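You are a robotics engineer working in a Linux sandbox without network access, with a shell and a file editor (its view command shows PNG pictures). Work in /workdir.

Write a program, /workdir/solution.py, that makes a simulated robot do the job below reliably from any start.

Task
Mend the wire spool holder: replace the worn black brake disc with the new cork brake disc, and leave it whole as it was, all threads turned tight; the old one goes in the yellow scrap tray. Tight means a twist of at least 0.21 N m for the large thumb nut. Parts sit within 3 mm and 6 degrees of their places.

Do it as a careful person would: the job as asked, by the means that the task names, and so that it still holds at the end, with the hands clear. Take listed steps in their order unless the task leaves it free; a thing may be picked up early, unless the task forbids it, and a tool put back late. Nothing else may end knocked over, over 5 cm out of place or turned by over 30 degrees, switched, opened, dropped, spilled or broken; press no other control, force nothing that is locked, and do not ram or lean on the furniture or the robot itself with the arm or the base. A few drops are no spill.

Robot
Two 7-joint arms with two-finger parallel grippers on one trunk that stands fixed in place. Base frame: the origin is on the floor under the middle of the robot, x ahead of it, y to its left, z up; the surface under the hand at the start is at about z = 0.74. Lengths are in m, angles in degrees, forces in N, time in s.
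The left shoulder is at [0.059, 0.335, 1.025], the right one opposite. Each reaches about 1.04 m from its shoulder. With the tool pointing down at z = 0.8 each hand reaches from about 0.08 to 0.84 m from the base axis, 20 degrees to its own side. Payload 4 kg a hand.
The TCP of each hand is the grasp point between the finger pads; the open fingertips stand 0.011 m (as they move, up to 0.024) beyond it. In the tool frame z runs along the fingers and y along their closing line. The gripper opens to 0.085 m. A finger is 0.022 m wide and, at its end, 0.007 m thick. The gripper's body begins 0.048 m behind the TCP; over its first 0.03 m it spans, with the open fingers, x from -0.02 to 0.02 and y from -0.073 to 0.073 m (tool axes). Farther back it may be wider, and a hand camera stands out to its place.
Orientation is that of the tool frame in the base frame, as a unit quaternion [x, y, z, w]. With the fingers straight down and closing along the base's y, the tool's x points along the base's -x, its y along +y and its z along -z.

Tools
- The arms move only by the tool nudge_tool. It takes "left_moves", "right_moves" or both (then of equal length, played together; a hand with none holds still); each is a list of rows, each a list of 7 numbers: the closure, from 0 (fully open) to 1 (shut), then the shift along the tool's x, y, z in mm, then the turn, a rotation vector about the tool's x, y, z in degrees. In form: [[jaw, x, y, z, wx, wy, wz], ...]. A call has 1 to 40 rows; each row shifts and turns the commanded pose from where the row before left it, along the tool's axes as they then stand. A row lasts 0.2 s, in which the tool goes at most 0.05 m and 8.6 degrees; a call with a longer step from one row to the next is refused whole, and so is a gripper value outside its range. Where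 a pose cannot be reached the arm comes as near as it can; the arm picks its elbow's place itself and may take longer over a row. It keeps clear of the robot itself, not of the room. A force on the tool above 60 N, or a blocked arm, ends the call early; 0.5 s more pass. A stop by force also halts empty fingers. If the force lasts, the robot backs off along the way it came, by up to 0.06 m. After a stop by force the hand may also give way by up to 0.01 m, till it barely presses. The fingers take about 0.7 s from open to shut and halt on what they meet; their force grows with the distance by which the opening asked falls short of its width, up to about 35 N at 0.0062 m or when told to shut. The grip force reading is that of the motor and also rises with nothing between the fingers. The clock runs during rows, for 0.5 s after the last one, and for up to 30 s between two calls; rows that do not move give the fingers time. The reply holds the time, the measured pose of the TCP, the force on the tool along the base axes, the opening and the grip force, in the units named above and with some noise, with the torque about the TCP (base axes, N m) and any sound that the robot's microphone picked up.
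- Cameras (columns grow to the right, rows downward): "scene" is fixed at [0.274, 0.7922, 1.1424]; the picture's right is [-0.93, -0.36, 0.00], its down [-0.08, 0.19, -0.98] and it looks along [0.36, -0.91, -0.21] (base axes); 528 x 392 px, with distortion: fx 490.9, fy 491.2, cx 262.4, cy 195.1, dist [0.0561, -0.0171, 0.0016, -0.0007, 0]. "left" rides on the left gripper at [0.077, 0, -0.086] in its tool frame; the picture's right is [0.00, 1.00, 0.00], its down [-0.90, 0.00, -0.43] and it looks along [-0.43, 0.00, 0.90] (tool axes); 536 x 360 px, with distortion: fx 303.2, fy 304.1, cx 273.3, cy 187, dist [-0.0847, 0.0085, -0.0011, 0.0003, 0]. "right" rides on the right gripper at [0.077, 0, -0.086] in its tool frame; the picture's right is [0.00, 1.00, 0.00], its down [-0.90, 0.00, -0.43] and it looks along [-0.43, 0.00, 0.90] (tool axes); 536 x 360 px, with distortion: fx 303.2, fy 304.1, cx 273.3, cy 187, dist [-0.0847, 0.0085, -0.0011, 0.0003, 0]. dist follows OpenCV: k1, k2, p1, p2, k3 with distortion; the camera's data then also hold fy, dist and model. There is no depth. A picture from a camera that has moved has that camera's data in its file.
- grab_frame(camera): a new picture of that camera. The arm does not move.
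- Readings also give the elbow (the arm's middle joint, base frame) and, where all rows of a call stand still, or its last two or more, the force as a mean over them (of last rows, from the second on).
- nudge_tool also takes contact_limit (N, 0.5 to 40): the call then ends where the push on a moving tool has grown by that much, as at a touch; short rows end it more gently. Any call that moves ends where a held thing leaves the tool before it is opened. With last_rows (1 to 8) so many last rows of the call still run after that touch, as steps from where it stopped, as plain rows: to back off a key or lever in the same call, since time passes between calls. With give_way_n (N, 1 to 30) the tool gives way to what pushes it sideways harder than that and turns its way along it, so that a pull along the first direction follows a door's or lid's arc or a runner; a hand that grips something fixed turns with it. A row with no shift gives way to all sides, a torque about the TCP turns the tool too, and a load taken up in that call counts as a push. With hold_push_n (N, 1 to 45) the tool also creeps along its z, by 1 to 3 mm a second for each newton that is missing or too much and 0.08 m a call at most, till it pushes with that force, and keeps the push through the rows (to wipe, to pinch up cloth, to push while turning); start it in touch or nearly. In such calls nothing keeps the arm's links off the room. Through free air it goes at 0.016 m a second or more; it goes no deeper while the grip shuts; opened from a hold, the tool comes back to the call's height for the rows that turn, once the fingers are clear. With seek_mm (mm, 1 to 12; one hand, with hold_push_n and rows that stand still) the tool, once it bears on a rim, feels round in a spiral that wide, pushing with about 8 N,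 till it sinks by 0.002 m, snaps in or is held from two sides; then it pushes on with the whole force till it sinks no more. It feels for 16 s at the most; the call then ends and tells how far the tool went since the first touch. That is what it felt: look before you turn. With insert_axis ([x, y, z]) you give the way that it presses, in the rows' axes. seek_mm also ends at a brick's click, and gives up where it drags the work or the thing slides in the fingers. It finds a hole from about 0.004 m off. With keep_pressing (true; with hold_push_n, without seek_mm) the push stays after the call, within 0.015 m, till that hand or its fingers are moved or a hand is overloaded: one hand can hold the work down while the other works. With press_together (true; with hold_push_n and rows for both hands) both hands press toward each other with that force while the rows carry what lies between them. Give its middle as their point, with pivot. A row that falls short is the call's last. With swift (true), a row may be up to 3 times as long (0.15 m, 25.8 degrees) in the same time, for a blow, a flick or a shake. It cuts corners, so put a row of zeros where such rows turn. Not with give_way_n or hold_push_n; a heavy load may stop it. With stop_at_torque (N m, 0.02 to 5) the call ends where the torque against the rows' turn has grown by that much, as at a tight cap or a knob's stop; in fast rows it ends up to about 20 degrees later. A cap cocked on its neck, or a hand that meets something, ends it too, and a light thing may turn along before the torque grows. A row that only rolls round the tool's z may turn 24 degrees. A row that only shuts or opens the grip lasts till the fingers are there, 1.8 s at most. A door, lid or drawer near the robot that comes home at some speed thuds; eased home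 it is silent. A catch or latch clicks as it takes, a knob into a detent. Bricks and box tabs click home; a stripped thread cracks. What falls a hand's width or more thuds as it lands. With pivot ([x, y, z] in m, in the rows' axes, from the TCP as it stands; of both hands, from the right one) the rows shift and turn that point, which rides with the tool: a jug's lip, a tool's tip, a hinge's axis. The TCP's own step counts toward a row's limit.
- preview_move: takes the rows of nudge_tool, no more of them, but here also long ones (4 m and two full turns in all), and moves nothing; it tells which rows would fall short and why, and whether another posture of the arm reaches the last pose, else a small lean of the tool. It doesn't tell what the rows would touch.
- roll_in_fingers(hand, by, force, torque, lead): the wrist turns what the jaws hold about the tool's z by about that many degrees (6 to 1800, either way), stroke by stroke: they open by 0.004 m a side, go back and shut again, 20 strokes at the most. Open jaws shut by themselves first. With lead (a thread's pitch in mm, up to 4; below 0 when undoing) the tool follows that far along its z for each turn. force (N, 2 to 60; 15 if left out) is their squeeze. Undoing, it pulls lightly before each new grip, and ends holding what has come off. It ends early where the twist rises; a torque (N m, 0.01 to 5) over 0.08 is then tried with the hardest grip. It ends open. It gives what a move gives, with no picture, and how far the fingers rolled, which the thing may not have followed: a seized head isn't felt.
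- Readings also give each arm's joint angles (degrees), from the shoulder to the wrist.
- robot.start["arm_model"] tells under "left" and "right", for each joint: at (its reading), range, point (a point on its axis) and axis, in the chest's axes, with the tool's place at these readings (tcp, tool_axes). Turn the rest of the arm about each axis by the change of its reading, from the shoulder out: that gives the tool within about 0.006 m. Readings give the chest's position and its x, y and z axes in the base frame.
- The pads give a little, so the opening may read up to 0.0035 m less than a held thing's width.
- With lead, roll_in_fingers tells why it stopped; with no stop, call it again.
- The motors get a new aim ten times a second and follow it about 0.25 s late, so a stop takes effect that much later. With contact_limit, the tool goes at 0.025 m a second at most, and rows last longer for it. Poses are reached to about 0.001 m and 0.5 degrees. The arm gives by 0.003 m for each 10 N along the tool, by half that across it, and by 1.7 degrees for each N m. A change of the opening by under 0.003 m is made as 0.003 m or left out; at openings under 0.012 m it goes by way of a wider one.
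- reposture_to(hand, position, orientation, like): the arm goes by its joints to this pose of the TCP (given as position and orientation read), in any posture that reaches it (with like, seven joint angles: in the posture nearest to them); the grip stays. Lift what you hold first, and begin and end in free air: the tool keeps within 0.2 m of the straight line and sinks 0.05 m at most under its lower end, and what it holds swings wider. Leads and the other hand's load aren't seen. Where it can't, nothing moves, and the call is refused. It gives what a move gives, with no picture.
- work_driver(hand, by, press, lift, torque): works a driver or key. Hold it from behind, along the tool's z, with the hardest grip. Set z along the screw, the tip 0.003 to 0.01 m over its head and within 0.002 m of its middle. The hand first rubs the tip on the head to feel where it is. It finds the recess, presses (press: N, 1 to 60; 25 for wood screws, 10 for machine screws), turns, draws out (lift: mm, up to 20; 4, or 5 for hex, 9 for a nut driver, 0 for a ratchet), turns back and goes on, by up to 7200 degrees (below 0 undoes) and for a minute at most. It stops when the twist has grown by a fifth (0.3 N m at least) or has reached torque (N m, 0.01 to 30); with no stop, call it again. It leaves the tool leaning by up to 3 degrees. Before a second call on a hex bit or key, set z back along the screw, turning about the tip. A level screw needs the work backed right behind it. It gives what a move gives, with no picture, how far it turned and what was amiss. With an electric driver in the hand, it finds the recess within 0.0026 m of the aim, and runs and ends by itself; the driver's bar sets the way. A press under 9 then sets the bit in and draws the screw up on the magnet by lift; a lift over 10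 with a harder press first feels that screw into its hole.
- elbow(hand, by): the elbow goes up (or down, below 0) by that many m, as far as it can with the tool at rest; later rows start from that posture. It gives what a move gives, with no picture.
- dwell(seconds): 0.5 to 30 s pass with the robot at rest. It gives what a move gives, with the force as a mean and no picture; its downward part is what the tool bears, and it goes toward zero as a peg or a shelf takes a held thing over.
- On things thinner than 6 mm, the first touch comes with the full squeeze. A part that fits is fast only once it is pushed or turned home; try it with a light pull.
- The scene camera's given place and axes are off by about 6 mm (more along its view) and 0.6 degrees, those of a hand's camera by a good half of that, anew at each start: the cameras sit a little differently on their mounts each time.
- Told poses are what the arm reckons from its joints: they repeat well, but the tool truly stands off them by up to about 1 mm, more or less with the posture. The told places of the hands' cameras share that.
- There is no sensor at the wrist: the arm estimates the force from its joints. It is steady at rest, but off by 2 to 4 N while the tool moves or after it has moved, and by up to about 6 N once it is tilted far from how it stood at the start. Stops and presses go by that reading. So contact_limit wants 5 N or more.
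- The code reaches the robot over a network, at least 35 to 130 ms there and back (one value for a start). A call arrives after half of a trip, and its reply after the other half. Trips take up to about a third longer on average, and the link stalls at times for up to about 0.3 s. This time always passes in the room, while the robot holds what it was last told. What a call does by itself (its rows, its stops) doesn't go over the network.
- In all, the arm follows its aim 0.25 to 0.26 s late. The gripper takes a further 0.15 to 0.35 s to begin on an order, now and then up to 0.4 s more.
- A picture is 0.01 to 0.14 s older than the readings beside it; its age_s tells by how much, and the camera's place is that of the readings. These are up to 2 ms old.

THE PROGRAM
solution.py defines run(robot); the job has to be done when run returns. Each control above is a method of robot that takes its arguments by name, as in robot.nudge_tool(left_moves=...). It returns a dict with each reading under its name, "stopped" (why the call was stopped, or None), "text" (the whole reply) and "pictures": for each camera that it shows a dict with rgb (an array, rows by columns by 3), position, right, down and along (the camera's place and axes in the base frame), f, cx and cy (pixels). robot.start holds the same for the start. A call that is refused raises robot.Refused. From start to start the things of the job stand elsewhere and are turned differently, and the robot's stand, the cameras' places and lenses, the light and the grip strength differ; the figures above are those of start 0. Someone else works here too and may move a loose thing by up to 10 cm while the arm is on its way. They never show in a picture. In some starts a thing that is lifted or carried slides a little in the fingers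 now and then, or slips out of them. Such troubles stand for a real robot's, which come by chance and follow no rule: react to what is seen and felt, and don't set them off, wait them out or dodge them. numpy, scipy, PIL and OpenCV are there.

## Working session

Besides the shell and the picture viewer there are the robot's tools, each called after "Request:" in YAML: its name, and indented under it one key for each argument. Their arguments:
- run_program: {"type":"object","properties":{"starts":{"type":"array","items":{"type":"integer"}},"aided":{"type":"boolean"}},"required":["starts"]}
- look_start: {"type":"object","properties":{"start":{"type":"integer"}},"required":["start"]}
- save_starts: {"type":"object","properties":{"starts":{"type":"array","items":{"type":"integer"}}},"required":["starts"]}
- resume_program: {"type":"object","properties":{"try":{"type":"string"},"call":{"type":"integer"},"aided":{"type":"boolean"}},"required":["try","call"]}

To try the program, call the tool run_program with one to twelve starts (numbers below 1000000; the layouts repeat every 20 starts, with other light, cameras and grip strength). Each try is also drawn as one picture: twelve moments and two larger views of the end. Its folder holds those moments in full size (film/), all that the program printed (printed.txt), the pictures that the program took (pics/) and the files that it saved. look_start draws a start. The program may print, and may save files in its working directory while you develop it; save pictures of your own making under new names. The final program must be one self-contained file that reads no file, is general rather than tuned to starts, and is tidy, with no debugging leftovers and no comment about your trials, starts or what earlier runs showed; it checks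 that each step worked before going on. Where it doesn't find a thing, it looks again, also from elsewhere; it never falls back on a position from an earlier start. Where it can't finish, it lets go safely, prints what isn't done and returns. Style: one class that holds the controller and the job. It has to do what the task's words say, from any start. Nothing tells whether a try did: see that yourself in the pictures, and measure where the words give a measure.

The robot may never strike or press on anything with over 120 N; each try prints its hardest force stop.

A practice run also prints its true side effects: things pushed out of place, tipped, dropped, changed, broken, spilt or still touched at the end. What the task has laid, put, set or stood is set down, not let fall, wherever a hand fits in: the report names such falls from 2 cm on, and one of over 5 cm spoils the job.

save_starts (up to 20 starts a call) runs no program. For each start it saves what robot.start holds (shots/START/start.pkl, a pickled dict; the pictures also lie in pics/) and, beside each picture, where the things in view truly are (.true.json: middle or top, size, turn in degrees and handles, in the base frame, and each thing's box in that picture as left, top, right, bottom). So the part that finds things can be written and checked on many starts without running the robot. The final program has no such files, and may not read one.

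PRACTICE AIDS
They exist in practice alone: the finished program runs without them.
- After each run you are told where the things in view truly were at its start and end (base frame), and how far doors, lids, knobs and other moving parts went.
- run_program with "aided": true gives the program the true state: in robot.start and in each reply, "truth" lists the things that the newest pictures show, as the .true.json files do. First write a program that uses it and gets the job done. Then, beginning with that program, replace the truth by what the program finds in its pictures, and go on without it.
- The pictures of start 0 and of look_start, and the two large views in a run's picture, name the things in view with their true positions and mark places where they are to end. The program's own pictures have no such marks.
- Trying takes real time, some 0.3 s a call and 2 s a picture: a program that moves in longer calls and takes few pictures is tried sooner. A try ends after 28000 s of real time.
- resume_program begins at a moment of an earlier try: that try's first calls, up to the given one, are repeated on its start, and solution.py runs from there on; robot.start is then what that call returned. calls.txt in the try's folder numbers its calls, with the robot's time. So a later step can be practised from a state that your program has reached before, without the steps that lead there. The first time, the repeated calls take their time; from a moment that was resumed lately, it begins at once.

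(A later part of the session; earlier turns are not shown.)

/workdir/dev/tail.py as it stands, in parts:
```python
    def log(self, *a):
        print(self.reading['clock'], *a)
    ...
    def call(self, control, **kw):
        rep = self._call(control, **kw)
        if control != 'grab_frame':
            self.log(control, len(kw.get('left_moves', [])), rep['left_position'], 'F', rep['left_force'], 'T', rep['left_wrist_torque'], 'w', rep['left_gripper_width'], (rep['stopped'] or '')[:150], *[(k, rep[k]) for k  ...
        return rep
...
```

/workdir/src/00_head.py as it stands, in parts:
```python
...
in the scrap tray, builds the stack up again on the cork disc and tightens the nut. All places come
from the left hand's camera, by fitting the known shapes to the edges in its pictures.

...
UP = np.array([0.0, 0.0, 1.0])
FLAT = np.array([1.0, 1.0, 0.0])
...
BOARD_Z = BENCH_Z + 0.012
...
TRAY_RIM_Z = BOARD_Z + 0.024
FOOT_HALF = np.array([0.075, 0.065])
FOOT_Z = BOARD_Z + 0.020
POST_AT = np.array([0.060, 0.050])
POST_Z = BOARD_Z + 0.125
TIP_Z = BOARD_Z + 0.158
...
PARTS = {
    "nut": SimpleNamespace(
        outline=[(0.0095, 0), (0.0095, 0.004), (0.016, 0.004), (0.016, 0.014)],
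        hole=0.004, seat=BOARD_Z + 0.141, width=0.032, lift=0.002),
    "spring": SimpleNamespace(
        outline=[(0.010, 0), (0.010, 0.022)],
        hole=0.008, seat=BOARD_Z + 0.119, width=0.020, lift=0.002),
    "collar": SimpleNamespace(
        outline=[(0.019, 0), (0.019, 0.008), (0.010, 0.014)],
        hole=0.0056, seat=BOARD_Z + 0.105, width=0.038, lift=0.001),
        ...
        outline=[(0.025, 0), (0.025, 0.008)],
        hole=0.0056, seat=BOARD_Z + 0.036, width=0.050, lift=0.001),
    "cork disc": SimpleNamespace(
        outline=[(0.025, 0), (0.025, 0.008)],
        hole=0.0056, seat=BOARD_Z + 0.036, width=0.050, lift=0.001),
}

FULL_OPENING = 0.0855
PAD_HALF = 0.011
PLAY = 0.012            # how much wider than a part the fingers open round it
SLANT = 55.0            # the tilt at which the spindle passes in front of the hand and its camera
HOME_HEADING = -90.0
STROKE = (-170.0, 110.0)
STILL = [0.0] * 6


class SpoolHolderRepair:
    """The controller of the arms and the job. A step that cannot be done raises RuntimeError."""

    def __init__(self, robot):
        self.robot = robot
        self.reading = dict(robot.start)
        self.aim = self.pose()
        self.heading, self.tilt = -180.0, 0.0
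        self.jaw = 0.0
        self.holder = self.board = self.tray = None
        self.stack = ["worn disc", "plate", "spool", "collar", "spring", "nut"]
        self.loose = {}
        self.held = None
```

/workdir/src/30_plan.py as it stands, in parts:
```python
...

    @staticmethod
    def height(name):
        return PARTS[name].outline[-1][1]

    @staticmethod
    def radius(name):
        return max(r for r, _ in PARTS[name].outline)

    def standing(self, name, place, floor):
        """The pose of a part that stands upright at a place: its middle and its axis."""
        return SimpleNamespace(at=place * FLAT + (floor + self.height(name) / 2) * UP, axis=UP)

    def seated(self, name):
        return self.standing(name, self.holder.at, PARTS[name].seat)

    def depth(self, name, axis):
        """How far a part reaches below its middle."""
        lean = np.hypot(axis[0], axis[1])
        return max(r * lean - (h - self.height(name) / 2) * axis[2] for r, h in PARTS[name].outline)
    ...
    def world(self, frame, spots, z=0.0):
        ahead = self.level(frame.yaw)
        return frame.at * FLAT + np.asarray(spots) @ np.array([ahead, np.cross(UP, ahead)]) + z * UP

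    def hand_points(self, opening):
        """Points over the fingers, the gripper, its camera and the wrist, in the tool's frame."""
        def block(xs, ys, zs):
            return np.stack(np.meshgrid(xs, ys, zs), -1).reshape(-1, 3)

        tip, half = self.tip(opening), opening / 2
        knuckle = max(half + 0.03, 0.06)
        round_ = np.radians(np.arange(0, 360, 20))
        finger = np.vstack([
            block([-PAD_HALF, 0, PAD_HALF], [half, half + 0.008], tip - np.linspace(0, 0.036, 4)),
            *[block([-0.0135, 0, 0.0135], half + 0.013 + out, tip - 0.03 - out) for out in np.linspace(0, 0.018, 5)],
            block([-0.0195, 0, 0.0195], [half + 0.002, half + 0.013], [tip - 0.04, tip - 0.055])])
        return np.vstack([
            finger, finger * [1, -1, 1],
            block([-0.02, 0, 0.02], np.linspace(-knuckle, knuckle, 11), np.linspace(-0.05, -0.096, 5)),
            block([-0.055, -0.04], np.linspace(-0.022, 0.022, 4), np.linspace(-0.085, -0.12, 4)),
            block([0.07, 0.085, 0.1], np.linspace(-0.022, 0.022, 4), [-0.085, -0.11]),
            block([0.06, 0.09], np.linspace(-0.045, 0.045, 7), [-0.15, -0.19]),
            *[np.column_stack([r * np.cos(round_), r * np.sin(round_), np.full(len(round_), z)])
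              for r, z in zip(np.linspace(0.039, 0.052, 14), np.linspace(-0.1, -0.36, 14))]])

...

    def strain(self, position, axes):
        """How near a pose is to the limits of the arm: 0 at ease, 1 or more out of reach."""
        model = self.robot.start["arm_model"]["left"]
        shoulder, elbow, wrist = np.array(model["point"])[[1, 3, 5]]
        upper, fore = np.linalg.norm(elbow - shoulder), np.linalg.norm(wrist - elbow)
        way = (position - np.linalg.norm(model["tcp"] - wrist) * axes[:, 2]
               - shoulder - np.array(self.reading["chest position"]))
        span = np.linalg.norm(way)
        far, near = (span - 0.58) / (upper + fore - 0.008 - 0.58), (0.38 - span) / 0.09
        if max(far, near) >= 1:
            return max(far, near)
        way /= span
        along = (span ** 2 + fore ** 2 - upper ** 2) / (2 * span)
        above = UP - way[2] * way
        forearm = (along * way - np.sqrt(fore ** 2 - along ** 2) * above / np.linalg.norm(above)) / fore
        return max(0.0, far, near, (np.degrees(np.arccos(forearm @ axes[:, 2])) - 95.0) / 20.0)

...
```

```bash
cd /workdir && cat > src/20_see.py <<'E'

    # ---------------------------------------------------------------- pictures

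    def look(self):
        """A new picture from the hand, made ready for measuring."""
        picture = self.call("grab_frame", camera="left")["pictures"]["left"]
        rgb = cv2.GaussianBlur(np.asarray(picture["rgb"], np.float32), (0, 0), 0.8)
        logs = np.log(rgb + 6.0)
        light = cv2.GaussianBlur(rgb.mean(2), (0, 0), 5.0)[..., None] + 40.0
        view = SimpleNamespace(
            picture=picture, eye=np.array(picture["position"], float),
            axes=np.column_stack([picture["right"], picture["down"], picture["along"]]),
            tint=logs[..., [0, 2]] - logs[..., [1]],
            slope=np.stack([np.gradient(rgb, axis=1), np.gradient(rgb, axis=0)], 2) / light[..., None],
            clear=np.zeros(rgb.shape[:2], np.uint8))
        view.clear[4:-4, 4:-4] = 1
        position, axes = self.pose()
        for side in (1, -1):
            finger = self.finger_points(self.opening + 0.001) * [1, side, 1]
            for piece in (finger, np.vstack([finger[finger[:, 2] < -0.012], KNUCKLE * [1, side, 1]])):
                hull = cv2.convexHull(self.project(view, position + piece @ axes.T).astype(np.int32))
                cv2.fillConvexPoly(view.clear, hull, 0)
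        view.clear = cv2.erode(view.clear, np.ones((5, 5), np.uint8))
        return view

    def project(self, view, points, mount=None):
        """The pixels of points; those far outside the picture are drawn in towards its border."""
        mount = self.mount if mount is None else mount
        seen = ((points - view.eye) @ view.axes - mount[:3]) @ Rotation.from_rotvec(mount[3:]).as_matrix()
        depth = np.maximum(seen[..., 2], np.hypot(seen[..., 0], seen[..., 1]) / 1.6 + 1e-6)
        x, y = seen[..., 0] / depth, seen[..., 1] / depth
        lens, square = view.picture, x * x + y * y
        k1, k2, p1, p2, k3 = lens.get("dist", [0.0] * 5)
        bend = 1 + square * (k1 + square * (k2 + square * k3))
        return np.stack([
            lens["cx"] + lens["f"] * (x * bend + 2 * p1 * x * y + p2 * (square + 2 * x * x)),
            lens["cy"] + lens.get("fy", lens["f"]) * (y * bend + 2 * p2 * x * y + p1 * (square + 2 * y * y))], -1)

    @staticmethod
    def sample(image, pixels):
        """An image's values at pixels, zero outside it."""
        flat = pixels.reshape(-1, pixels.shape[-2], 2).astype(np.float32)
        values = cv2.remap(image.reshape(*image.shape[:2], -1), flat, None, cv2.INTER_LINEAR)
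        return values.reshape(pixels.shape[:-1] + image.shape[2:])

    def contrast(self, view, pixels, normals):
        """How strong an edge runs through each pixel across the given normal."""
        across, down = (self.sample(np.ascontiguousarray(view.slope[:, :, i]), pixels) for i in (0, 1))
        return np.linalg.norm(across * normals[..., :1] + down * normals[..., 1:], axis=-1)

    def likeness(self, view, colour):
        """For each pixel, from 0 to 1, how near it is to one of TINTS."""
        *tint, spread = TINTS[colour]
        return (np.exp(-0.5 * ((view.tint - self.white - tint) ** 2).sum(2) / spread ** 2) * view.clear).astype(np.float32)

    def from_above(self, view, image, z):
        """An image redrawn as a map of the bench, true for what lies at the height z."""
        return self.sample(image, self.project(view, GRID + z * UP))

    def solids(self, skip=()):
        """The round things that can hide others, with their poses."""
        things = dict(self.loose)
        if self.holder:
            things.update(self.on_foot(self.holder))
        if self.held:
            things[self.held.name] = self.in_hand()
        return [(name, pose) for name, pose in things.items() if name not in skip]

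    def on_foot(self, holder):
        things = {name: self.standing(name, holder.at, PARTS[name].seat) for name in ["spindle"] + self.stack}
        things["post"] = self.standing("post", self.world(holder, POST_AT), FOOT_Z)
        return things

    def visible(self, view, points, solids):
        rays = view.eye - points
        steps = points[:, None] + np.arange(0.001, 0.1, 0.0015)[:, None] ** 1 * (rays / np.linalg.norm(rays, axis=1)[:, None])[:, None]
        far = points[:, None] + np.linspace(0.1, 0.95, 60)[:, None] * rays[:, None]
        steps = np.concatenate([steps, far], 1)
        seen = self.sample(view.clear, self.project(view, points)) > 0
        for name, pose in solids:
            radii, heights = np.transpose(PARTS[name].outline)
            along = (steps - pose.at) @ pose.axis
            out = np.sqrt(np.maximum(((steps - pose.at) ** 2).sum(2) - along ** 2, 0))
            wall = np.interp(along + heights[-1] / 2, heights, radii, left=0, right=0)
            seen &= ~((out < wall - 0.0001) & (out > PARTS[name].hole + 0.0001)).any(1)
        return seen

    def round_edges(self, name, pose, eye):
        """Points along the rims and the outline of a round thing, and the edges' directions there."""
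        part, middle = PARTS[name], self.height(name) / 2
        first, second = self.across(pose.axis)
        points, ways = [], []
        for radius, height in part.outline + [(part.hole, 0), (part.hole, 2 * middle)] * (part.hole > 0):
            turns = np.linspace(0, 2 * np.pi, int(16 + 1500 * radius), endpoint=False)[:, None]
            points.append(pose.at + (height - middle) * pose.axis + radius * (np.cos(turns) * first + np.sin(turns) * second))
            ways.append(np.cos(turns) * second - np.sin(turns) * first)
        towards = eye - pose.at - ((eye - pose.at) @ pose.axis) * pose.axis
        distance = np.linalg.norm(towards) + 1e-9
        for (radius, low), (upper, high) in zip(part.outline, part.outline[1:]):
            if radius == upper and high - low > 0.012:
                heights = np.arange(low + 0.003, high - 0.002, 0.003)[:, None]
                cosine = min(radius / distance, 1.0)
                for sine in np.sqrt(1 - cosine ** 2) * np.array([1, -1]):
                    out = radius * (cosine * towards + sine * np.cross(pose.axis, towards)) / distance
                    points.append(pose.at + (heights - middle) * pose.axis + out)
                    ways.append(np.tile(pose.axis, (len(heights), 1)))
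        return np.vstack(points), np.vstack(ways)

    def holder_edges(self, holder, eye):
        corners = self.world(holder, FOOT_HALF * [[1, 1], [-1, 1], [-1, -1], [1, -1], [1, 1]], FOOT_Z)
        shares = np.linspace(0.07, 0.93, 30)[:, None]
        edges = [(a + shares * (b - a), np.tile((b - a) / np.linalg.norm(b - a), (30, 1)))
                 for a, b in zip(corners, corners[1:])]
        edges += [self.round_edges(name, pose, eye) for name, pose in self.on_foot(holder).items()]
        return tuple(np.vstack(column) for column in zip(*edges))

    def fit(self, views, model, spread, search=()):
        """Finds the values at which a model's edges lie on those in the pictures.

        model(values, eye) gives the edges' points and directions, the solids that may hide them and the
        camera's mount. spread: how far from zero each value is expected; search: how far the first few are
        tried beforehand. Returns the values and the share of the visible edges that the pictures bear out.
        """
        spread = np.array(spread, float)
        values = np.zeros(len(spread))

        def trace(view):
            points, ways, solids, mount = model(values, view.eye)
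            seen = self.visible(view, points, solids)
            pixels = self.project(view, points[seen], mount)
            along = self.project(view, (points + 0.0005 * ways)[seen], mount) - pixels
            normals = along[:, ::-1] * [1, -1] / (np.linalg.norm(along, axis=1)[:, None] + 1e-9)
            moved = [model(values + step, view.eye) for step in np.diag(spread / 50)]
            rates = np.stack([(self.project(view, each[0][seen], each[3]) - pixels) * 50 for each in moved], -1)
            return pixels, normals, rates

        if len(search):
            pixels, normals, rates = trace(views[0])
            if len(pixels) < 12:
                return values, 0.0
            reach = np.array(search) / spread[:len(search)]
            counts = np.ceil(reach * np.abs(rates).max(1).mean(0)[:len(search)] / 1.5).clip(1, 40 if len(search) < 3 else 9)
            tries = np.stack(np.meshgrid(*[np.linspace(-r, r, int(2 * n + 1)) for r, n in zip(reach, counts)]), -1).reshape(-1, len(search))
            strength = self.contrast(views[0], pixels + np.einsum("pik,tk->tpi", rates[..., :len(search)], tries), normals)
            values[:len(search)] = tries[(strength / (strength + 2 * EDGE)).mean(1).argmax()] * spread[:len(search)]
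        for reach in (4.0, 2.5, 1.5):
            rates, gaps = [], []
            for view in views:
                pixels, normals, rate = trace(view)
                if len(pixels):
                    rates.append(np.einsum("pik,pi->pk", rate, normals))
                    gaps.append(self.edge_gaps(view, pixels, normals, reach))
            if sum(map(len, gaps)) < 12:
                return values, 0.0
            rates, gaps = np.vstack(rates), np.concatenate(gaps)
            rates, found, step = rates[np.isfinite(gaps)], gaps[np.isfinite(gaps)], np.zeros(len(spread))
            for _ in range(6):
                weights = 0.5 / (1 + ((found - rates @ step) / (0.3 * reach)) ** 2)
                step = np.linalg.solve(rates.T * weights @ rates + np.eye(len(spread)), rates.T * weights @ found - values / spread)
            values = values + step * spread
        return values, (np.abs(found - rates @ step) < 0.9).sum() / len(gaps)

    def edge_gaps(self, view, pixels, normals, reach):
        """How far along each normal the picture's edge lies, in pixels; infinite where there is none."""
        offsets = np.arange(-reach - 0.5, reach + 0.51, 0.5)
        strength = self.contrast(view, pixels[:, None] + offsets[:, None] * normals[:, None], normals[:, None])
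        before, here, after = strength[:, :-2], strength[:, 1:-1], strength[:, 2:]
        peaks = (here >= before) & (here > after) & (here > EDGE)
        best = (peaks * np.sqrt(here) * np.exp(-(offsets[1:-1] / reach) ** 2)).argmax(1)
        before, here, after = (each[np.arange(len(best)), best] for each in (before, here, after))
        fine = 0.25 * (after - before) / np.maximum(2 * here - before - after, 1e-6)
        return np.where(peaks.any(1), offsets[1:-1][best] + fine, np.inf)

    def fit_part(self, view, name, pose, shifts, search, turns=()):
        """Fits a part that may have shifted along the given vectors or turned about others, by about their lengths."""
        others, freedom = self.solids((name,)), len(shifts)

        def posed(values):
            turn = Rotation.from_rotvec(values[freedom:] @ np.reshape(turns, (-1, 3)))
            return SimpleNamespace(at=pose.at + values[:freedom] @ shifts, axis=turn.apply(pose.axis))

        def model(values, eye):
            now = posed(values)
            return *self.round_edges(name, now, eye), others + [(name, now)], self.mount

        values, support = self.fit([view], model, np.ones(freedom + len(turns)), search)
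        return posed(values), support

    def fit_holder(self, views, holder, search=(), calibrate=False):
        """Fits the holder with all that is on its spindle, and if asked the camera's mount as well."""
        others = self.solids(("spindle", "post", *self.stack))

        def posed(values):
            return SimpleNamespace(at=holder.at + [values[0], values[1], 0.0], yaw=holder.yaw + values[2])

        def model(values, eye):
            now = posed(values)
            return (*self.holder_edges(now, eye), others + list(self.on_foot(now).items()),
                    self.mount + values[3:] if calibrate else self.mount)

        values, support = self.fit(views, model, [0.005, 0.005, 3.0] + ([0.003] * 3 + [0.007] * 3) * calibrate, search)
        if calibrate:
            self.mount = self.mount + values[3:]
        return posed(values), support

    def in_hand(self):
        position, axes = self.pose()
        return SimpleNamespace(at=position + axes @ self.held.at, axis=axes @ self.held.axis)
E
python3 - <<'E'
p='/workdir/src/00_head.py'; s=open(p).read()
s=s.replace('''        hole=0.0056, seat=BOARD_Z + 0.036, width=0.050, lift=0.001),
}
''','''        hole=0.0056, seat=BOARD_Z + 0.036, width=0.050, lift=0.001),
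    "spindle": SimpleNamespace(
        outline=[(0.018, 0), (0.018, 0.016), (0.005, 0.016), (0.005, 0.114), (0.004, 0.115), (0.004, 0.137), (0.0031, 0.138)],
        hole=0, seat=FOOT_Z),
    "post": SimpleNamespace(outline=[(0.0025, 0), (0.0025, 0.09)], hole=0, seat=FOOT_Z),
}

# Colours as log(red / green) and log(blue / green), less those of the board, and how much they vary.
TINTS = {
    "board": (0.0, 0.0, 0.05), "foot": (-0.17, 0.24, 0.06), "tray": (0.17, -0.98, 0.2),
    "nut": (0.06, -0.48, 0.13), "spring": (-0.05, 0.14, 0.06), "collar": (0.9, 0.1, 0.25), "spool": (-0.47, 0.72, 0.2),
    "plate": (0.02, -0.43, 0.14), "worn disc": (-0.04, 0.15, 0.07), "cork disc": (0.33, -0.45, 0.12),
}
CELL = 0.002
GRID = np.stack(np.meshgrid(np.arange(0.15, 1.0, CELL), np.arange(-0.55, 0.8, CELL), [0.0]), -1)[:, :, 0]
EDGE = 0.03             # the least contrast that counts as an edge
KNUCKLE = np.array([[x, y, z] for x in (-0.02, 0.02) for y, z in ((0.06, -0.065), (0.008, -0.08))])
''')
s=s.replace("        self.held = None\n","        self.held = None\n        self.mount = np.zeros(6)\n        self.white = np.array([0.1, -0.2])\n")
open(p,'w').write(s)
p='/workdir/src/30_plan.py'; s=open(p).read()
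old=s[s.index("    def hand_points"):s.index("            block([-0.02, 0, 0.02], np.linspace(-knuckle")]
new='''    @staticmethod
    def block(xs, ys, zs):
        return np.stack(np.meshgrid(xs, ys, zs), -1).reshape(-1, 3)

    def finger_points(self, opening):
        tip, half = self.tip(opening), opening / 2
        return np.vstack([
            self.block([-PAD_HALF, 0, PAD_HALF], [half, half + 0.008], tip - np.linspace(0, 0.036, 4)),
            *[self.block([-0.0135, 0, 0.0135], half + 0.013 + out, tip - 0.03 - out) for out in np.linspace(0, 0.018, 5)],
            self.block([-0.0195, 0, 0.0195], [half + 0.002, half + 0.013], [tip - 0.04, tip - 0.055])])

    def hand_points(self, opening):
        """Points over the fingers, the gripper, its camera and the wrist, in the tool's frame."""
        block, finger, knuckle = self.block, self.finger_points(opening), max(opening / 2 + 0.03, 0.06)
        round_ = np.radians(np.arange(0, 360, 20))
        return np.vstack([
            finger, finger * [1, -1, 1],
'''
s=s.replace(old,new); open(p,'w').write(s)
E
cat > dev/vt.py <<'E'
"""offline vision harness"""
import sys, pickle, glob, time, numpy as np, cv2
src=''.join(open('/workdir/src/'+f).read() for f in sorted(__import__('os').listdir('/workdir/src')) if f.endswith('.py'))
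exec(compile(src,'all.py','exec'))
open('/workdir/all.py','w').write(src)
np.set_printoptions(suppress=True, precision=2, linewidth=200)
NAMES = {'nut': 'large thumb nut', 'spring': 'brake spring', 'collar': 'red clamp collar', 'spool': 'small blue spool', 'plate': 'brass carrier plate', 'worn disc': 'worn black brake disc', 'cork disc': 'cork brake disc'}
class Fake:
    def __init__(s): s.start=pickle.load(open('/workdir/shots/0/start.pkl','rb'))
    def grab_frame(s,camera): return dict(s.D['rep'],pictures={'left':s.D['pic']})
def newjob(): return SpoolHolderRepair(Fake())
def load(j,f):
    D=j.robot.D=pickle.load(open(f,'rb')); j.stack=list(D['stack']); j.held=D['held']
    v=j.look(); v.D=D; return v
def truth_holder(D):
    t=D['truth']['spool holder foot']; return SimpleNamespace(at=np.array(t['centre'])*FLAT,yaw=t['yaw'])
def draw(j,v,pts,solids,scale=3,crop=None):
    im=np.ascontiguousarray(v.picture['rgb'][...,::-1]).copy()
    c,_=cv2.findContours(v.clear,cv2.RETR_LIST,cv2.CHAIN_APPROX_NONE)
    im=cv2.resize(im,None,fx=scale,fy=scale,interpolation=cv2.INTER_CUBIC)
    cv2.polylines(im,[((k+.5)*scale).astype(np.int32) for k in c],True,(255,0,255),1)
    u=j.project(v,pts[j.visible(v,pts,solids)])
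    for p in u: cv2.circle(im,tuple(int(x*16) for x in (p+.5)*scale-.5),16,(0,255,0),-1,cv2.LINE_AA,4)
    if crop:
        c=(u.mean(0)*scale).astype(int); im=cv2.getRectSubPix(im,(crop,crop),(float(c[0]),float(c[1])))
    return im
E
cat > dev/v1.py <<'E'
from vt import *
for d in sorted(glob.glob('/workdir/runs/010_*')):
    j=newjob(); fs=sorted(glob.glob(d+'/p*.pkl'))
    V=[load(j,f) for f in fs if f.split('_')[-1][:-4] in('c1','c2','c3','c4','o0')]
    h=truth_holder(V[0].D); t=time.time()
    for i in range(3):
        g,s=j.fit_holder(V,h if i==0 else g,calibrate=True)
        print(d[-8:],(g.at-h.at)*1000,'%.1f'%(g.yaw-h.yaw),'%.2f'%s,j.mount[:3]*1000,np.degrees(j.mount[3:]),'%.1fs'%(time.time()-t))
    if d.endswith('1'):
        j.holder=g
        ims=[draw(j,v,j.holder_edges(g,v.eye)[0],j.solids(),1.5 if 0 else 3,800) for v in V[1:]]
        cv2.imwrite('/workdir/v/m0.png',np.vstack([np.hstack(ims[:2]),np.hstack(ims[2:])]))
E
cd dev && python3 v1.py
```

```text
0_start1 [0.38 0.31 0.  ] -0.2 0.65 [ 1.1   0.45 -3.15] [-0.13  0.17  0.26] 1.3s
0_start1 [0.36 0.26 0.  ] -0.3 0.68 [ 1.46 -0.42 -4.2 ] [-0.43  0.07  0.63] 2.5s
0_start1 [0.36 0.26 0.  ] -0.4 0.68 [ 1.5  -0.48 -4.21] [-0.45  0.06  0.67] 3.8s
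_start14 [ 0.19 -0.43  0.  ] -0.8 0.36 [-0.73 -0.05 -1.68] [-0.05  0.47  0.31] 1.2s
_start14 [ 0.31 -0.85  0.  ] 0.3 0.46 [ 2.33  0.29 -4.16] [ 0.08  0.15 -0.41] 2.5s
_start14 [0.56 0.18 0.  ] 0.5 0.53 [ 3.6   1.07 -5.23] [ 0.14  0.17 -0.37] 3.7s
_start16 [-0.31 -0.06  0.  ] -0.4 0.67 [-2.57 -1.26 -1.51] [-0.29  0.24  0.25] 1.3s
_start16 [-0.32 -0.07  0.  ] -0.4 0.67 [-2.56 -1.32 -1.56] [-0.31  0.23  0.29] 2.6s
_start16 [-0.32 -0.07  0.  ] -0.4 0.67 [-2.55 -1.33 -1.55] [-0.31  0.23  0.29] 3.9s
0_start8 [-0.6   0.12  0.  ] 0.4 0.33 [-1.09 -1.02 -0.23] [-0.4   0.54  0.08] 1.3s
0_start8 [-0.36  0.42  0.  ] 1.0 0.43 [-1.61  0.53 -1.2 ] [-0.2   1.02 -0.27] 2.5s
0_start8 [-0.49  0.77  0.  ] 0.8 0.53 [ 0.78  4.33 -1.61] [ 0.44  0.76 -0.47] 3.7s
```

View /workdir/v/m0.png

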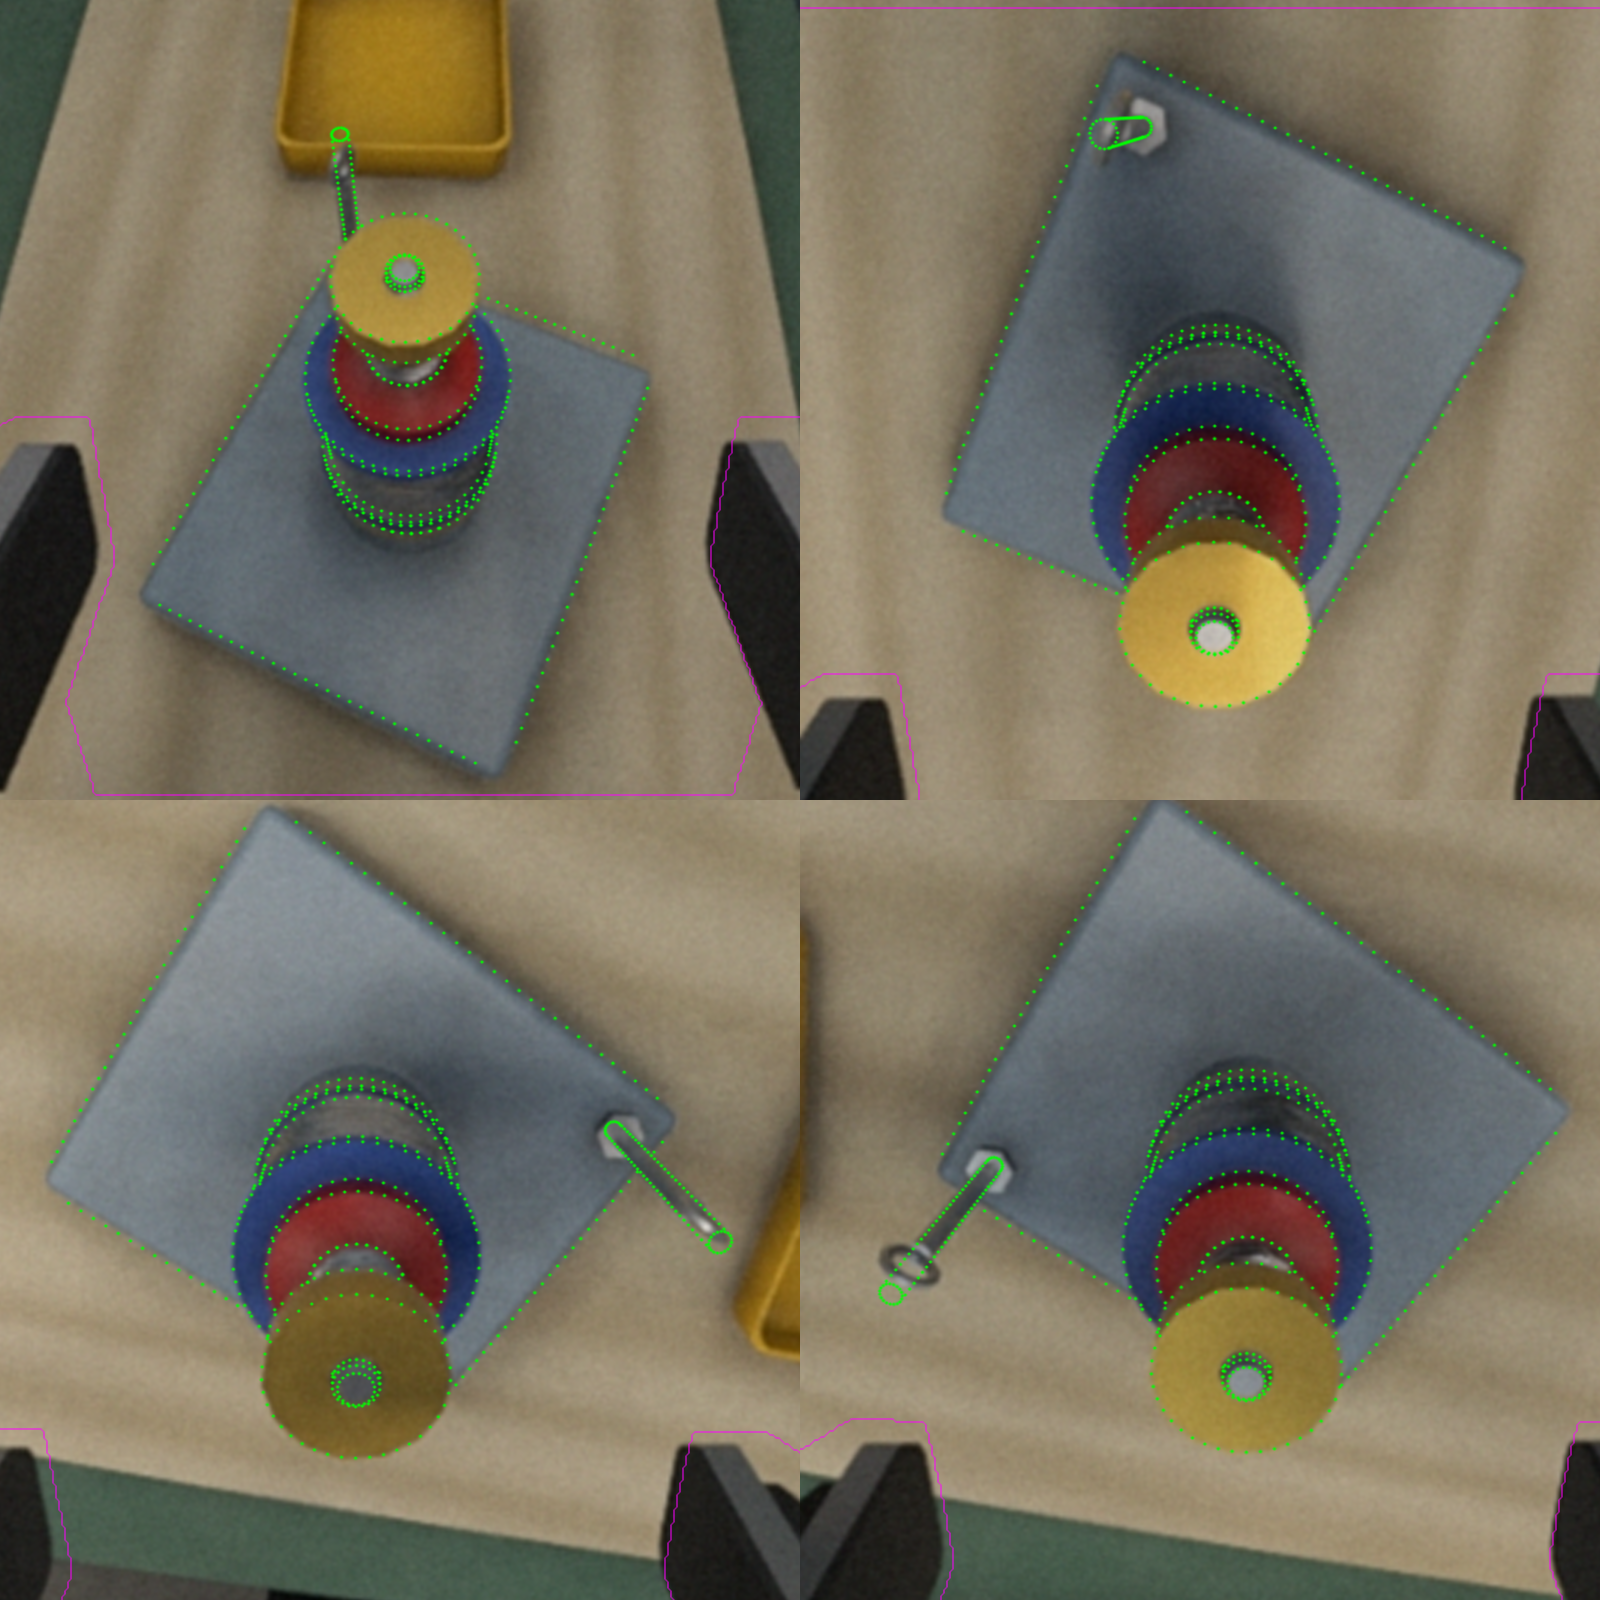

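```bash
cd /workdir && python3 - <<'E'
p='src/20_see.py'; s=open(p).read()
old=s[s.index("        if len(search):\n"):s.index("    def edge_gaps")]
new='''        for reach in (3.0, 3.0, 2.0, 1.5):
            rates, gaps = [], []
            for view in views:
                pixels, normals, rate = trace(view)
                if len(pixels) < 12:
                    continue
                shifts = self.best_shifts(view, pixels, normals, rate[..., :len(search)] * search / spread[:len(search)])
                rates.append(np.einsum("pik,pi->pk", rate, normals))
                gaps.append(self.edge_gaps(view, pixels + shifts, normals, reach) + (shifts * normals).sum(1))
            if not gaps:
                return values, 0.0
            rates, gaps, search = np.vstack(rates), np.concatenate(gaps), ()
            rates, found = rates[np.isfinite(gaps)], gaps[np.isfinite(gaps)]
            weights = np.ones(len(found))
            for _ in range(7):
                step = np.linalg.solve(rates.T * weights @ rates + np.eye(len(spread)),
                                       rates.T * weights @ found - values / spread)
                weights = 1 / (1 + ((found - rates @ step) / (0.3 * reach)) ** 2)
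            values = values + step * spread
        return values, (np.abs(found - rates @ step) < 0.9).sum() / len(gaps)

    def best_shifts(self, view, pixels, normals, spans):
        """Tries all mixtures of some ways to shift the pixels, each from -1 to 1, for the one that meets most edges."""
        ways = spans.shape[2]
        if not ways:
            return np.zeros_like(pixels)
        counts = np.ceil(np.linalg.norm(spans, axis=1).mean(0) / 1.5).clip(1, 40 if ways < 3 else 10).astype(int)
        tries = np.stack(np.meshgrid(*[np.linspace(-1, 1, 2 * count + 1) for count in counts]), -1).reshape(-1, ways)
        shifts = np.einsum("pik,tk->tpi", spans, tries)
        strength = self.contrast(view, pixels + shifts, normals)
        return shifts[(strength / (strength + 2 * EDGE)).mean(1).argmax()]

'''
s=s.replace(old,new)
old=s[s.index("        corners = self.world(holder, FOOT_HALF"):s.index("        edges += [self.round_edges(name, pose, eye) for name, pose in self.on_foot")]
new='''        corners = self.world(holder, FOOT_HALF * [[1, 1], [-1, 1], [-1, -1], [1, -1], [1, 1]])
        shares, edges = np.linspace(0.07, 0.93, 30)[:, None], []
        for start, end in zip(corners, corners[1:]):
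            way = (end - start) / np.linalg.norm(end - start)
            z = BOARD_Z + FOOT_BEVEL[0] if np.cross(way, UP) @ (eye - start) > 0 else FOOT_Z - FOOT_BEVEL[1]
            edges.append((start + shares * (end - start) + z * UP, np.tile(way, (len(shares), 1))))
'''
s=s.replace(old,new)
s=s.replace("np.arange(0.001, 0.1, 0.0015)[:, None] ** 1 *","np.arange(0.001, 0.1, 0.0015)[:, None] *")
open(p,'w').write(s)
p='src/00_head.py'; s=open(p).read()
s=s.replace("FOOT_Z = BOARD_Z + 0.020\n","FOOT_Z = BOARD_Z + 0.020\nFOOT_BEVEL = [0.001, 0.003]\n").replace("(0.0025, 0), (0.0025, 0.09)","(0.0025, 0), (0.0025, 0.075)")
open(p,'w').write(s)
E
cat > dev/v2.py <<'E'
from vt import *
import vt, collections
R=collections.defaultdict(list)
out={}
for d in sorted(glob.glob('/workdir/runs/010_*')):
    j=newjob(); fs=sorted(glob.glob(d+'/p*.pkl'))
    V=[load(j,f) for f in fs if f.split('_')[-1][:-4] in('c1','c2','c3','c4','o0')]
    h=truth_holder(V[0].D); t=time.time()
    for i in range(2):
        g,s=j.fit_holder(V,h if i==0 else g,search=(.01,.01) if i==0 else (),calibrate=True)
        print(d[-8:],(g.at-h.at)*1000,'%.1f'%(g.yaw-h.yaw),'%.2f'%s,j.mount[:3]*1000,np.degrees(j.mount[3:]),'%.1fs'%(time.time()-t))
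    j.holder=g; out[d]=(g,j.mount)
    # geometry of each ring: radius, height
    if 'start8' in d: continue
    V=[load(j,f) for f in fs if 'lost' not in f and 'o3' not in f]
    def ringfit(views,name,r,z):
        a=np.linspace(0,2*np.pi,60,endpoint=False); ring=np.column_stack([np.cos(a),np.sin(a),0*a]); tan=np.cross(UP,ring)
        def model(v,eye):
            vv=[w for w in views if w.eye is eye][0]; j.stack=vv.D['stack']
            pts=g.at+[v[2],v[3],z+v[1]]+ring*(r+v[0]); p0=g.at+[0,0,z]+ring*r
            return pts,tan,[(n,p) for n,p in j.on_foot(g).items() if n!=name],j.mount
        return j.fit(views,model,[.001,.002,.0005,.0005])
    def footfit(views):
        def model(v,eye):
            vt.FOOT_BEVEL[:]=[.001+v[0],.003+v[1]]; vt.FOOT_HALF[:]=[.075+v[2],.065+v[3]]; vt.POST_AT[:]=[.06+v[4],.05+v[5]]
            vv=[w for w in views if w.eye is eye][0]; j.stack=vv.D['stack']
            return *j.holder_edges(g,eye),list(j.on_foot(g).items()),j.mount
        r=j.fit(views,model,[.003,.003,.001,.001,.002,.002]); model(np.zeros(6),views[0].eye); return r
    j.held=None
    r=footfit([v for v in V if not v.D['held']][:20]); print('  foot',r[0]*1000,r[1])
    for name,r,z in (('nut',.016,.907),('spool',.027,.857),('collar',.019,.865),('plate',.027,.805),('worn disc',.025,.796),('spindle',.0031,.910),('spring',.01,.893)):
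        W=[v for v in V if not v.D['held'] and v.D['stack'] and (name=='spindle' or name in v.D['stack'][-1:] or name in('spool','collar') and name in v.D['stack'])]
        if W: q=ringfit(W[:12],name,r,z); print('  ',name,len(W),q[0]*1000,'%.2f'%q[1])
pickle.dump(out,open('cal.pkl','wb'))
E
cd dev && python3 v2.py
```

```text
0_start1 [0.39 0.33 0.  ] -0.0 0.71 [ 0.82  0.88 -2.46] [0.02 0.25 0.16] 1.8s
0_start1 [0.39 0.33 0.  ] -0.0 0.71 [ 0.81  0.89 -2.5 ] [0.02 0.25 0.17] 3.6s
  foot [-1.37 -0.55 -0.18 -0.29 -0.04 -0.18] 0.6879353233830846
   nut 8 [-0.2  -0.19  0.01 -0.  ] 0.96
   spool 28 [ 0.02 -0.68  0.17  0.09] 0.87
   collar 22 [0.06 0.34 0.16 0.07] 0.93
   plate 6 [0.07 0.03 0.23 0.49] 0.97
   worn disc 2 [-0.03 -0.32  0.42  0.18] 0.84
   spindle 40 [-0.2  -0.38 -0.01 -0.09] 0.76
   spring 8 [-0.33 -1.5   0.34  0.28] 0.68
_start14 [0.59 1.1  0.  ] -0.1 0.64 [ 4.44  1.13 -4.46] [0.12 0.13 0.29] 1.7s
_start14 [0.59 1.11 0.  ] -0.1 0.64 [ 4.43  1.13 -4.8 ] [0.11 0.14 0.33] 3.4s
  foot [-2.57  0.51 -0.17 -0.86  0.1   0.78] 0.5895976193556735
   nut 8 [-0.18 -0.15  0.16 -0.16] 0.73
   spool 15 [-0.04 -0.38  0.07  0.01] 0.68
   collar 13 [ 0.06  0.66  0.12 -0.01] 0.72
   plate 2 [ 0.33 -1.87  0.77  0.99] 0.98
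   worn disc 2 [-0.08 -0.17  0.27  0.51] 0.72
   spindle 23 [-0.19 -0.24  0.09 -0.14] 0.56
   spring 3 [-0.4  -1.4   0.33  0.4 ] 0.81
_start16 [-0.35 -0.09  0.  ] -0.3 0.69 [-2.79 -0.62 -0.73] [-0.05  0.3   0.02] 1.7s
_start16 [-0.33 -0.11  0.  ] -0.3 0.69 [-2.81 -0.82 -1.05] [-0.12  0.31  0.04] 3.4s
  foot [-2.34 -0.55 -0.31 -0.75  0.2   0.11] 0.6547941828937639
   nut 8 [-0.08 -0.11  0.04  0.06] 0.88
   spool 15 [ 0.04 -0.34  0.05  0.18] 0.79
   collar 13 [0.09 0.66 0.02 0.14] 0.84
   plate 2 [ 0.38 -1.41 -0.15  0.77] 1.00
   worn disc 2 [ 0.08 -1.25 -0.29  0.64] 0.80
   spindle 19 [-0.22 -0.35  0.07  0.02] 0.71
   spring 3 [-0.29 -0.48 -0.29  0.13] 0.71
0_start8 [-0.67  0.52  0.  ] 0.2 0.69 [1.8  4.18 1.6 ] [ 0.21  0.54 -0.05] 1.7s
0_start8 [-0.67  0.52  0.  ] 0.2 0.69 [1.8  4.22 1.64] [ 0.22  0.54 -0.04] 3.5s
```

```bash
cd /workdir && python3 - <<'E'
p='src/00_head.py'; s=open(p).read()
s=s.replace("FOOT_BEVEL = [0.001, 0.003]\n","FOOT_BEVEL = 0.003\n").replace("FOOT_HALF = np.array([0.075, 0.065])","FOOT_HALF = np.array([0.0748, 0.0646])")
s=s.replace("(0.016, 0.004), (0.016, 0.014)","(0.0158, 0.004), (0.0158, 0.014)").replace("[(0.010, 0), (0.010, 0.022)]","[(0.0098, 0), (0.0098, 0.022)]")
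s=s.replace("(0.019, 0.008), (0.010, 0.014)","(0.019, 0.0085), (0.010, 0.014)").replace("(0.0031, 0.138)","(0.0029, 0.138)")
open(p,'w').write(s)
p='src/20_see.py'; s=open(p).read()
s=s.replace("z = BOARD_Z + FOOT_BEVEL[0] if np.cross(way, UP) @ (eye - start) > 0 else FOOT_Z - FOOT_BEVEL[1]","z = BOARD_Z if np.cross(way, UP) @ (eye - start) > 0 else FOOT_Z - FOOT_BEVEL")
s+='''
    def coloured(self, view, name, pose):
        """How much the face of a part that is turned to the camera has the part's colour, from 0 to 1."""
        part, turns = PARTS[name], np.radians(np.arange(0, 360, 10))[:, None]
        first, second = self.across(pose.axis)
        side = np.sign((view.eye - pose.at) @ pose.axis)
        radius = (part.outline[-1 if side > 0 else 0][0] * 2 + part.hole) / 3
        points = pose.at + side * (self.height(name) / 2 + 0.0003) * pose.axis + radius * (np.cos(turns) * first + np.sin(turns) * second)
        points = points[self.visible(view, points, self.solids((name,)))]
        return self.sample(self.likeness(view, name), self.project(view, points)).mean() if len(points) > 5 else 0.0
'''
open(p,'w').write(s)
E
cat > dev/v3.py <<'E'
from vt import *
import collections
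from multiprocessing import Pool
cal=pickle.load(open('cal.pkl','rb'))
def white(j,v):
    C=v.tint.reshape(-1,2); m=np.array([.1,-.22])
    for r in (.15,.1,.06,.06): m=np.median(C[np.linalg.norm(C-m,axis=1)<r],0)
    j.white=m
def one(a):
    d,f=a; j=newjob(); j.holder,j.mount=cal[d]; white(j,load(j,d+'/p001_o0.pkl'))
    v=load(j,f); D=v.D; tag=f.split('/')[-1][5:-4]; o=[]
    T={n:SimpleNamespace(at=np.array(D['truth'][N]['centre']),axis=UP) for n,N in NAMES.items() if N in D['truth']}
    j.loose={n:p for n,p in T.items() if n not in j.stack and not (j.held and j.held.name==n) and p.at[2]<.79}
    k=tag.split('_')[0]
    if k in('above','on','stage','c1','c2','c3','c4','over','up'):
        g,s=j.fit_holder([v],j.holder,search=(.008,.008)); o.append((k+'_holder'+('_'+tag.split('_')[1] if k in('stage',) else ''),*(g.at-j.holder.at)[:2]*1000,g.yaw-j.holder.yaw,s,0))
    if k in('above','on'):
        n=j.stack[-1]; p,s=j.fit_part(v,n,j.seated(n),np.diag([.001,.001,.004]),(0,0,2)); o.append(('seated_'+n,*(p.at-j.seated(n).at)*1000,s,j.coloured(v,n,p)))
    for n in T:
        if n.split()[0]!=tag.split('_')[-1]: continue
        if k in('put','hover','hover2','open'):
            st=SimpleNamespace(at=T[n].at+[.004,-.005,0],axis=UP)
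            p,s=j.fit_part(v,n,st,np.eye(3)[:2]*.005,(2,2)); o.append(('loose_'+n,*(p.at-T[n].at)*1000,s,j.coloured(v,n,p)))
        if k in('up','pre','stage','over','closed'):
            A=j.pose()[1]; h=np.cross(A[:,1],UP)
            p,s=j.fit_part(v,n,j.in_hand(),np.array([h*.004,UP*.004,A[:,1]*.0007]),(2,2.5)); o.append(('held_'+n,*(p.at-j.in_hand().at)*1000,s,j.coloured(v,n,p)))
    return [(x[0],d[-2:],tag,x[1:]) for x in o]
A=[(d,f) for d in cal for f in sorted(glob.glob(d+'/p*.pkl')) if 'lost' not in f and 'o3' not in f and 'start8' not in d and not f.endswith('14/p051_stage_plate.pkl') and not ('16/' in f and 'cork' in f)]
S=collections.defaultdict(list)
for r in Pool(4).map(one,A):
    for x in r: S[x[0]].append(x[1:])
for k in sorted(S):
    a=np.array([x[2] for x in S[k]]); w=np.abs(a[:,:2]).max(1).argmax()
    print(k.ljust(22),len(a),'mean',a.mean(0)[:3],'sd',a.std(0)[:3],'sup',np.percentile(a[:,3],[0,50]),'col',np.percentile(a[:,4],[0,50]),'worst',*S[k][w][:2],a[w,:3])
E
cd dev && sed -i '/# geometry of each ring/,/print(.  .,name,len(W)/d' v2.py && python3 v2.py >/dev/null && time python3 v3.py
```

```text
above_holder           15 mean [ 0.01  0.37 -0.17] sd [0.36 0.3  0.27] sup [0.6  0.73] col [0. 0.] worst 14 above_plate [0.73 1.18 0.3 ]
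c1_holder              3 mean [-0.17  0.85 -0.16] sd [0.32 0.28 0.11] sup [0.74 0.76] col [0. 0.] worst 14 c1 [-0.61  1.11 -0.01]
c2_holder              3 mean [-0.09 -0.73  0.05] sd [0.1  0.86 0.09] sup [0.72 0.77] col [0. 0.] worst 14 c2 [-0.23 -1.94  0.15]
c3_holder              3 mean [ 0.03 -0.    0.11] sd [0.02 0.05 0.15] sup [0.73 0.73] col [0. 0.] worst 16 c3 [-0.    0.06  0.14]
c4_holder              3 mean [ 0.02 -0.05  0.12] sd [0.09 0.02 0.03] sup [0.79 0.82] col [0. 0.] worst 16 c4 [ 0.11 -0.03  0.07]
held_collar            12 mean [ 0.13  0.55 -0.65] sd [0.79 0.46 0.42] sup [0.6 0.7] col [0.42 0.68] worst 14 pre_collar [-0.37  1.39 -0.82]
held_cork disc         6 mean [ 0.55  0.93 -0.84] sd [0.13 0.46 0.29] sup [0.91 0.94] col [0.9  0.91] worst 14 stage_cork [ 0.62  1.45 -0.53]
held_nut               9 mean [ 0.17  0.72 -0.08] sd [0.47 0.5  0.31] sup [0.94 0.97] col [0.63 0.67] worst t1 pre_nut [ 0.75  1.61 -0.51]
held_plate             13 mean [ 0.22  0.83 -0.26] sd [0.59 0.45 0.33] sup [0.79 0.85] col [0.61 0.7 ] worst 14 closed_plate [ 0.35  1.72 -0.15]
held_spool             12 mean [ 0.17  0.9  -0.88] sd [0.53 0.51 0.23] sup [0.8  0.85] col [0.78 0.82] worst 14 up_spool [ 0.2   1.74 -1.02]
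held_spring            12 mean [ 0.27  0.01 -2.5 ] sd [0.64 0.71 1.53] sup [0.32 0.87] col [0.45 0.62] worst t1 up_spring [ 0.21  1.38 -1.53]
held_worn disc         9 mean [ 0.1   0.5  -1.04] sd [0.64 0.46 0.27] sup [0.79 0.84] col [0.78 0.91] worst 14 closed_worn [ 0.51  1.29 -0.99]
loose_collar           6 mean [0.39 0.75 0.  ] sd [0.84 0.37 0.  ] sup [0.69 0.73] col [0.72 0.8 ] worst 14 put_collar [1.47 1.38 0.  ]
loose_cork disc        6 mean [0.19 1.26 0.  ] sd [0.08 0.56 0.  ] sup [0.92 0.93] col [0.91 0.94] worst 14 open_cork [0.28 1.85 0.  ]
loose_nut              6 mean [0.3  0.57 0.  ] sd [0.45 0.56 0.  ] sup [0.88 0.89] col [0.66 0.69] worst 14 put_nut [0.61 1.75 0.  ]
loose_plate            9 mean [0.3  1.05 0.  ] sd [0.34 0.48 0.  ] sup [0.87 0.92] col [0.67 0.78] worst 14 put_plate [0.8  1.62 0.  ]
loose_spool            6 mean [0.32 1.07 0.  ] sd [0.54 0.51 0.  ] sup [0.62 0.9 ] col [0.64 0.75] worst 14 put_spool [0.41 1.52 0.  ]
loose_spring           6 mean [0.63 0.95 0.  ] sd [0.65 0.5  0.  ] sup [0.57 0.64] col [0.78 0.85] worst 14 put_spring [0.56 2.03 0.  ]
loose_worn disc        3 mean [-0.31  0.27  0.  ] sd [0.9  0.07 0.  ] sup [0.94 0.95] col [0.88 0.88] worst 16 put_worn [-1.56  0.37  0.  ]
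on_holder              6 mean [ 0.25  0.27 -0.53] sd [0.33 0.46 0.33] sup [0.67 0.7 ] col [0. 0.] worst 14 on_cork [ 0.54  0.83 -0.19]
over_holder            7 mean [ 0.9  -1.69 -0.31] sd [1.08 2.63 0.54] sup [0.39 0.67] col [0. 0.] worst 14 over_cork [ 2.81 -5.97  0.3 ]
seated_collar          4 mean [ 0.22  0.17 -0.59] sd [0.38 0.2  0.06] sup [0.73 0.73] col [0.63 0.64] worst t1 on_collar [ 0.54  0.02 -0.56]
seated_cork disc       2 mean [ 0.18 -0.01 -1.59] sd [0.72 0.77 0.29] sup [0.99 0.99] col [0.91 0.92] worst 14 on_cork [ 0.9   0.76 -1.87]
seated_plate           4 mean [0.04 0.45 0.51] sd [0.44 0.42 0.27] sup [0.96 1.  ] col [0.67 0.68] worst 14 above_plate [0.75 1.14 0.29]
seated_spool           4 mean [ 0.1   0.33 -0.89] sd [0.38 0.06 0.2 ] sup [0.9  0.93] col [0.69 0.75] worst t1 on_spool [ 0.55  0.25 -1.18]
seated_spring          4 mean [ 0.18 -0.58 -4.24] sd [0.36 0.25 0.5 ] sup [0.96 0.97] col [0.43 0.56] worst 16 above_spring [-0.42 -0.96 -3.61]
seated_worn disc       3 mean [ 0.08 -0.07 -1.55] sd [0.4  0.18 0.12] sup [0.76 0.84] col [0.93 0.96] worst 16 above_worn [-0.48 -0.1  -1.38]
stage_holder_collar    1 mean [ 0.88  0.77 -0.49] sd [0. 0. 0.] sup [0.69 0.69] col [0. 0.] worst t1 stage_collar [ 0.88  0.77 -0.49]
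stage_holder_cork      2 mean [-0.25 -0.16 -0.  ] sd [0.27 0.16 0.17] sup [0.62 0.65] col [0. 0.] worst 14 stage_cork [-0.52 -0.01  0.16]
stage_holder_nut       1 mean [ 1.03  0.15 -0.29] sd [0. 0. 0.] sup [0.57 0.57] col [0. 0.] worst t1 stage_nut [ 1.03  0.15 -0.29]
stage_holder_plate     1 mean [ 0.21 -0.45 -0.17] sd [0. 0. 0.] sup [0.65 0.65] col [0. 0.] worst t1 stage_plate [ 0.21 -0.45 -0.17]
stage_holder_spool     1 mean [ 0.44 -4.03 -0.1 ] sd [0. 0. 0.] sup [0.72 0.72] col [0. 0.] worst t1 stage_spool [ 0.44 -4.03 -0.1 ]
stage_holder_spring    1 mean [ 0.88  0.71 -0.75] sd [0. 0. 0.] sup [0.66 0.66] col [0. 0.] worst t1 stage_spring [ 0.88  0.71 -0.75]
up_holder              18 mean [ 0.04 -0.01 -0.12] sd [0.7  1.5  0.93] sup [0.45 0.71] col [0. 0.] worst 14 up_worn [ 2.55 -5.98  0.53]
real	0m15.493s
user	0m28.694s
sys	0m1.704s
```

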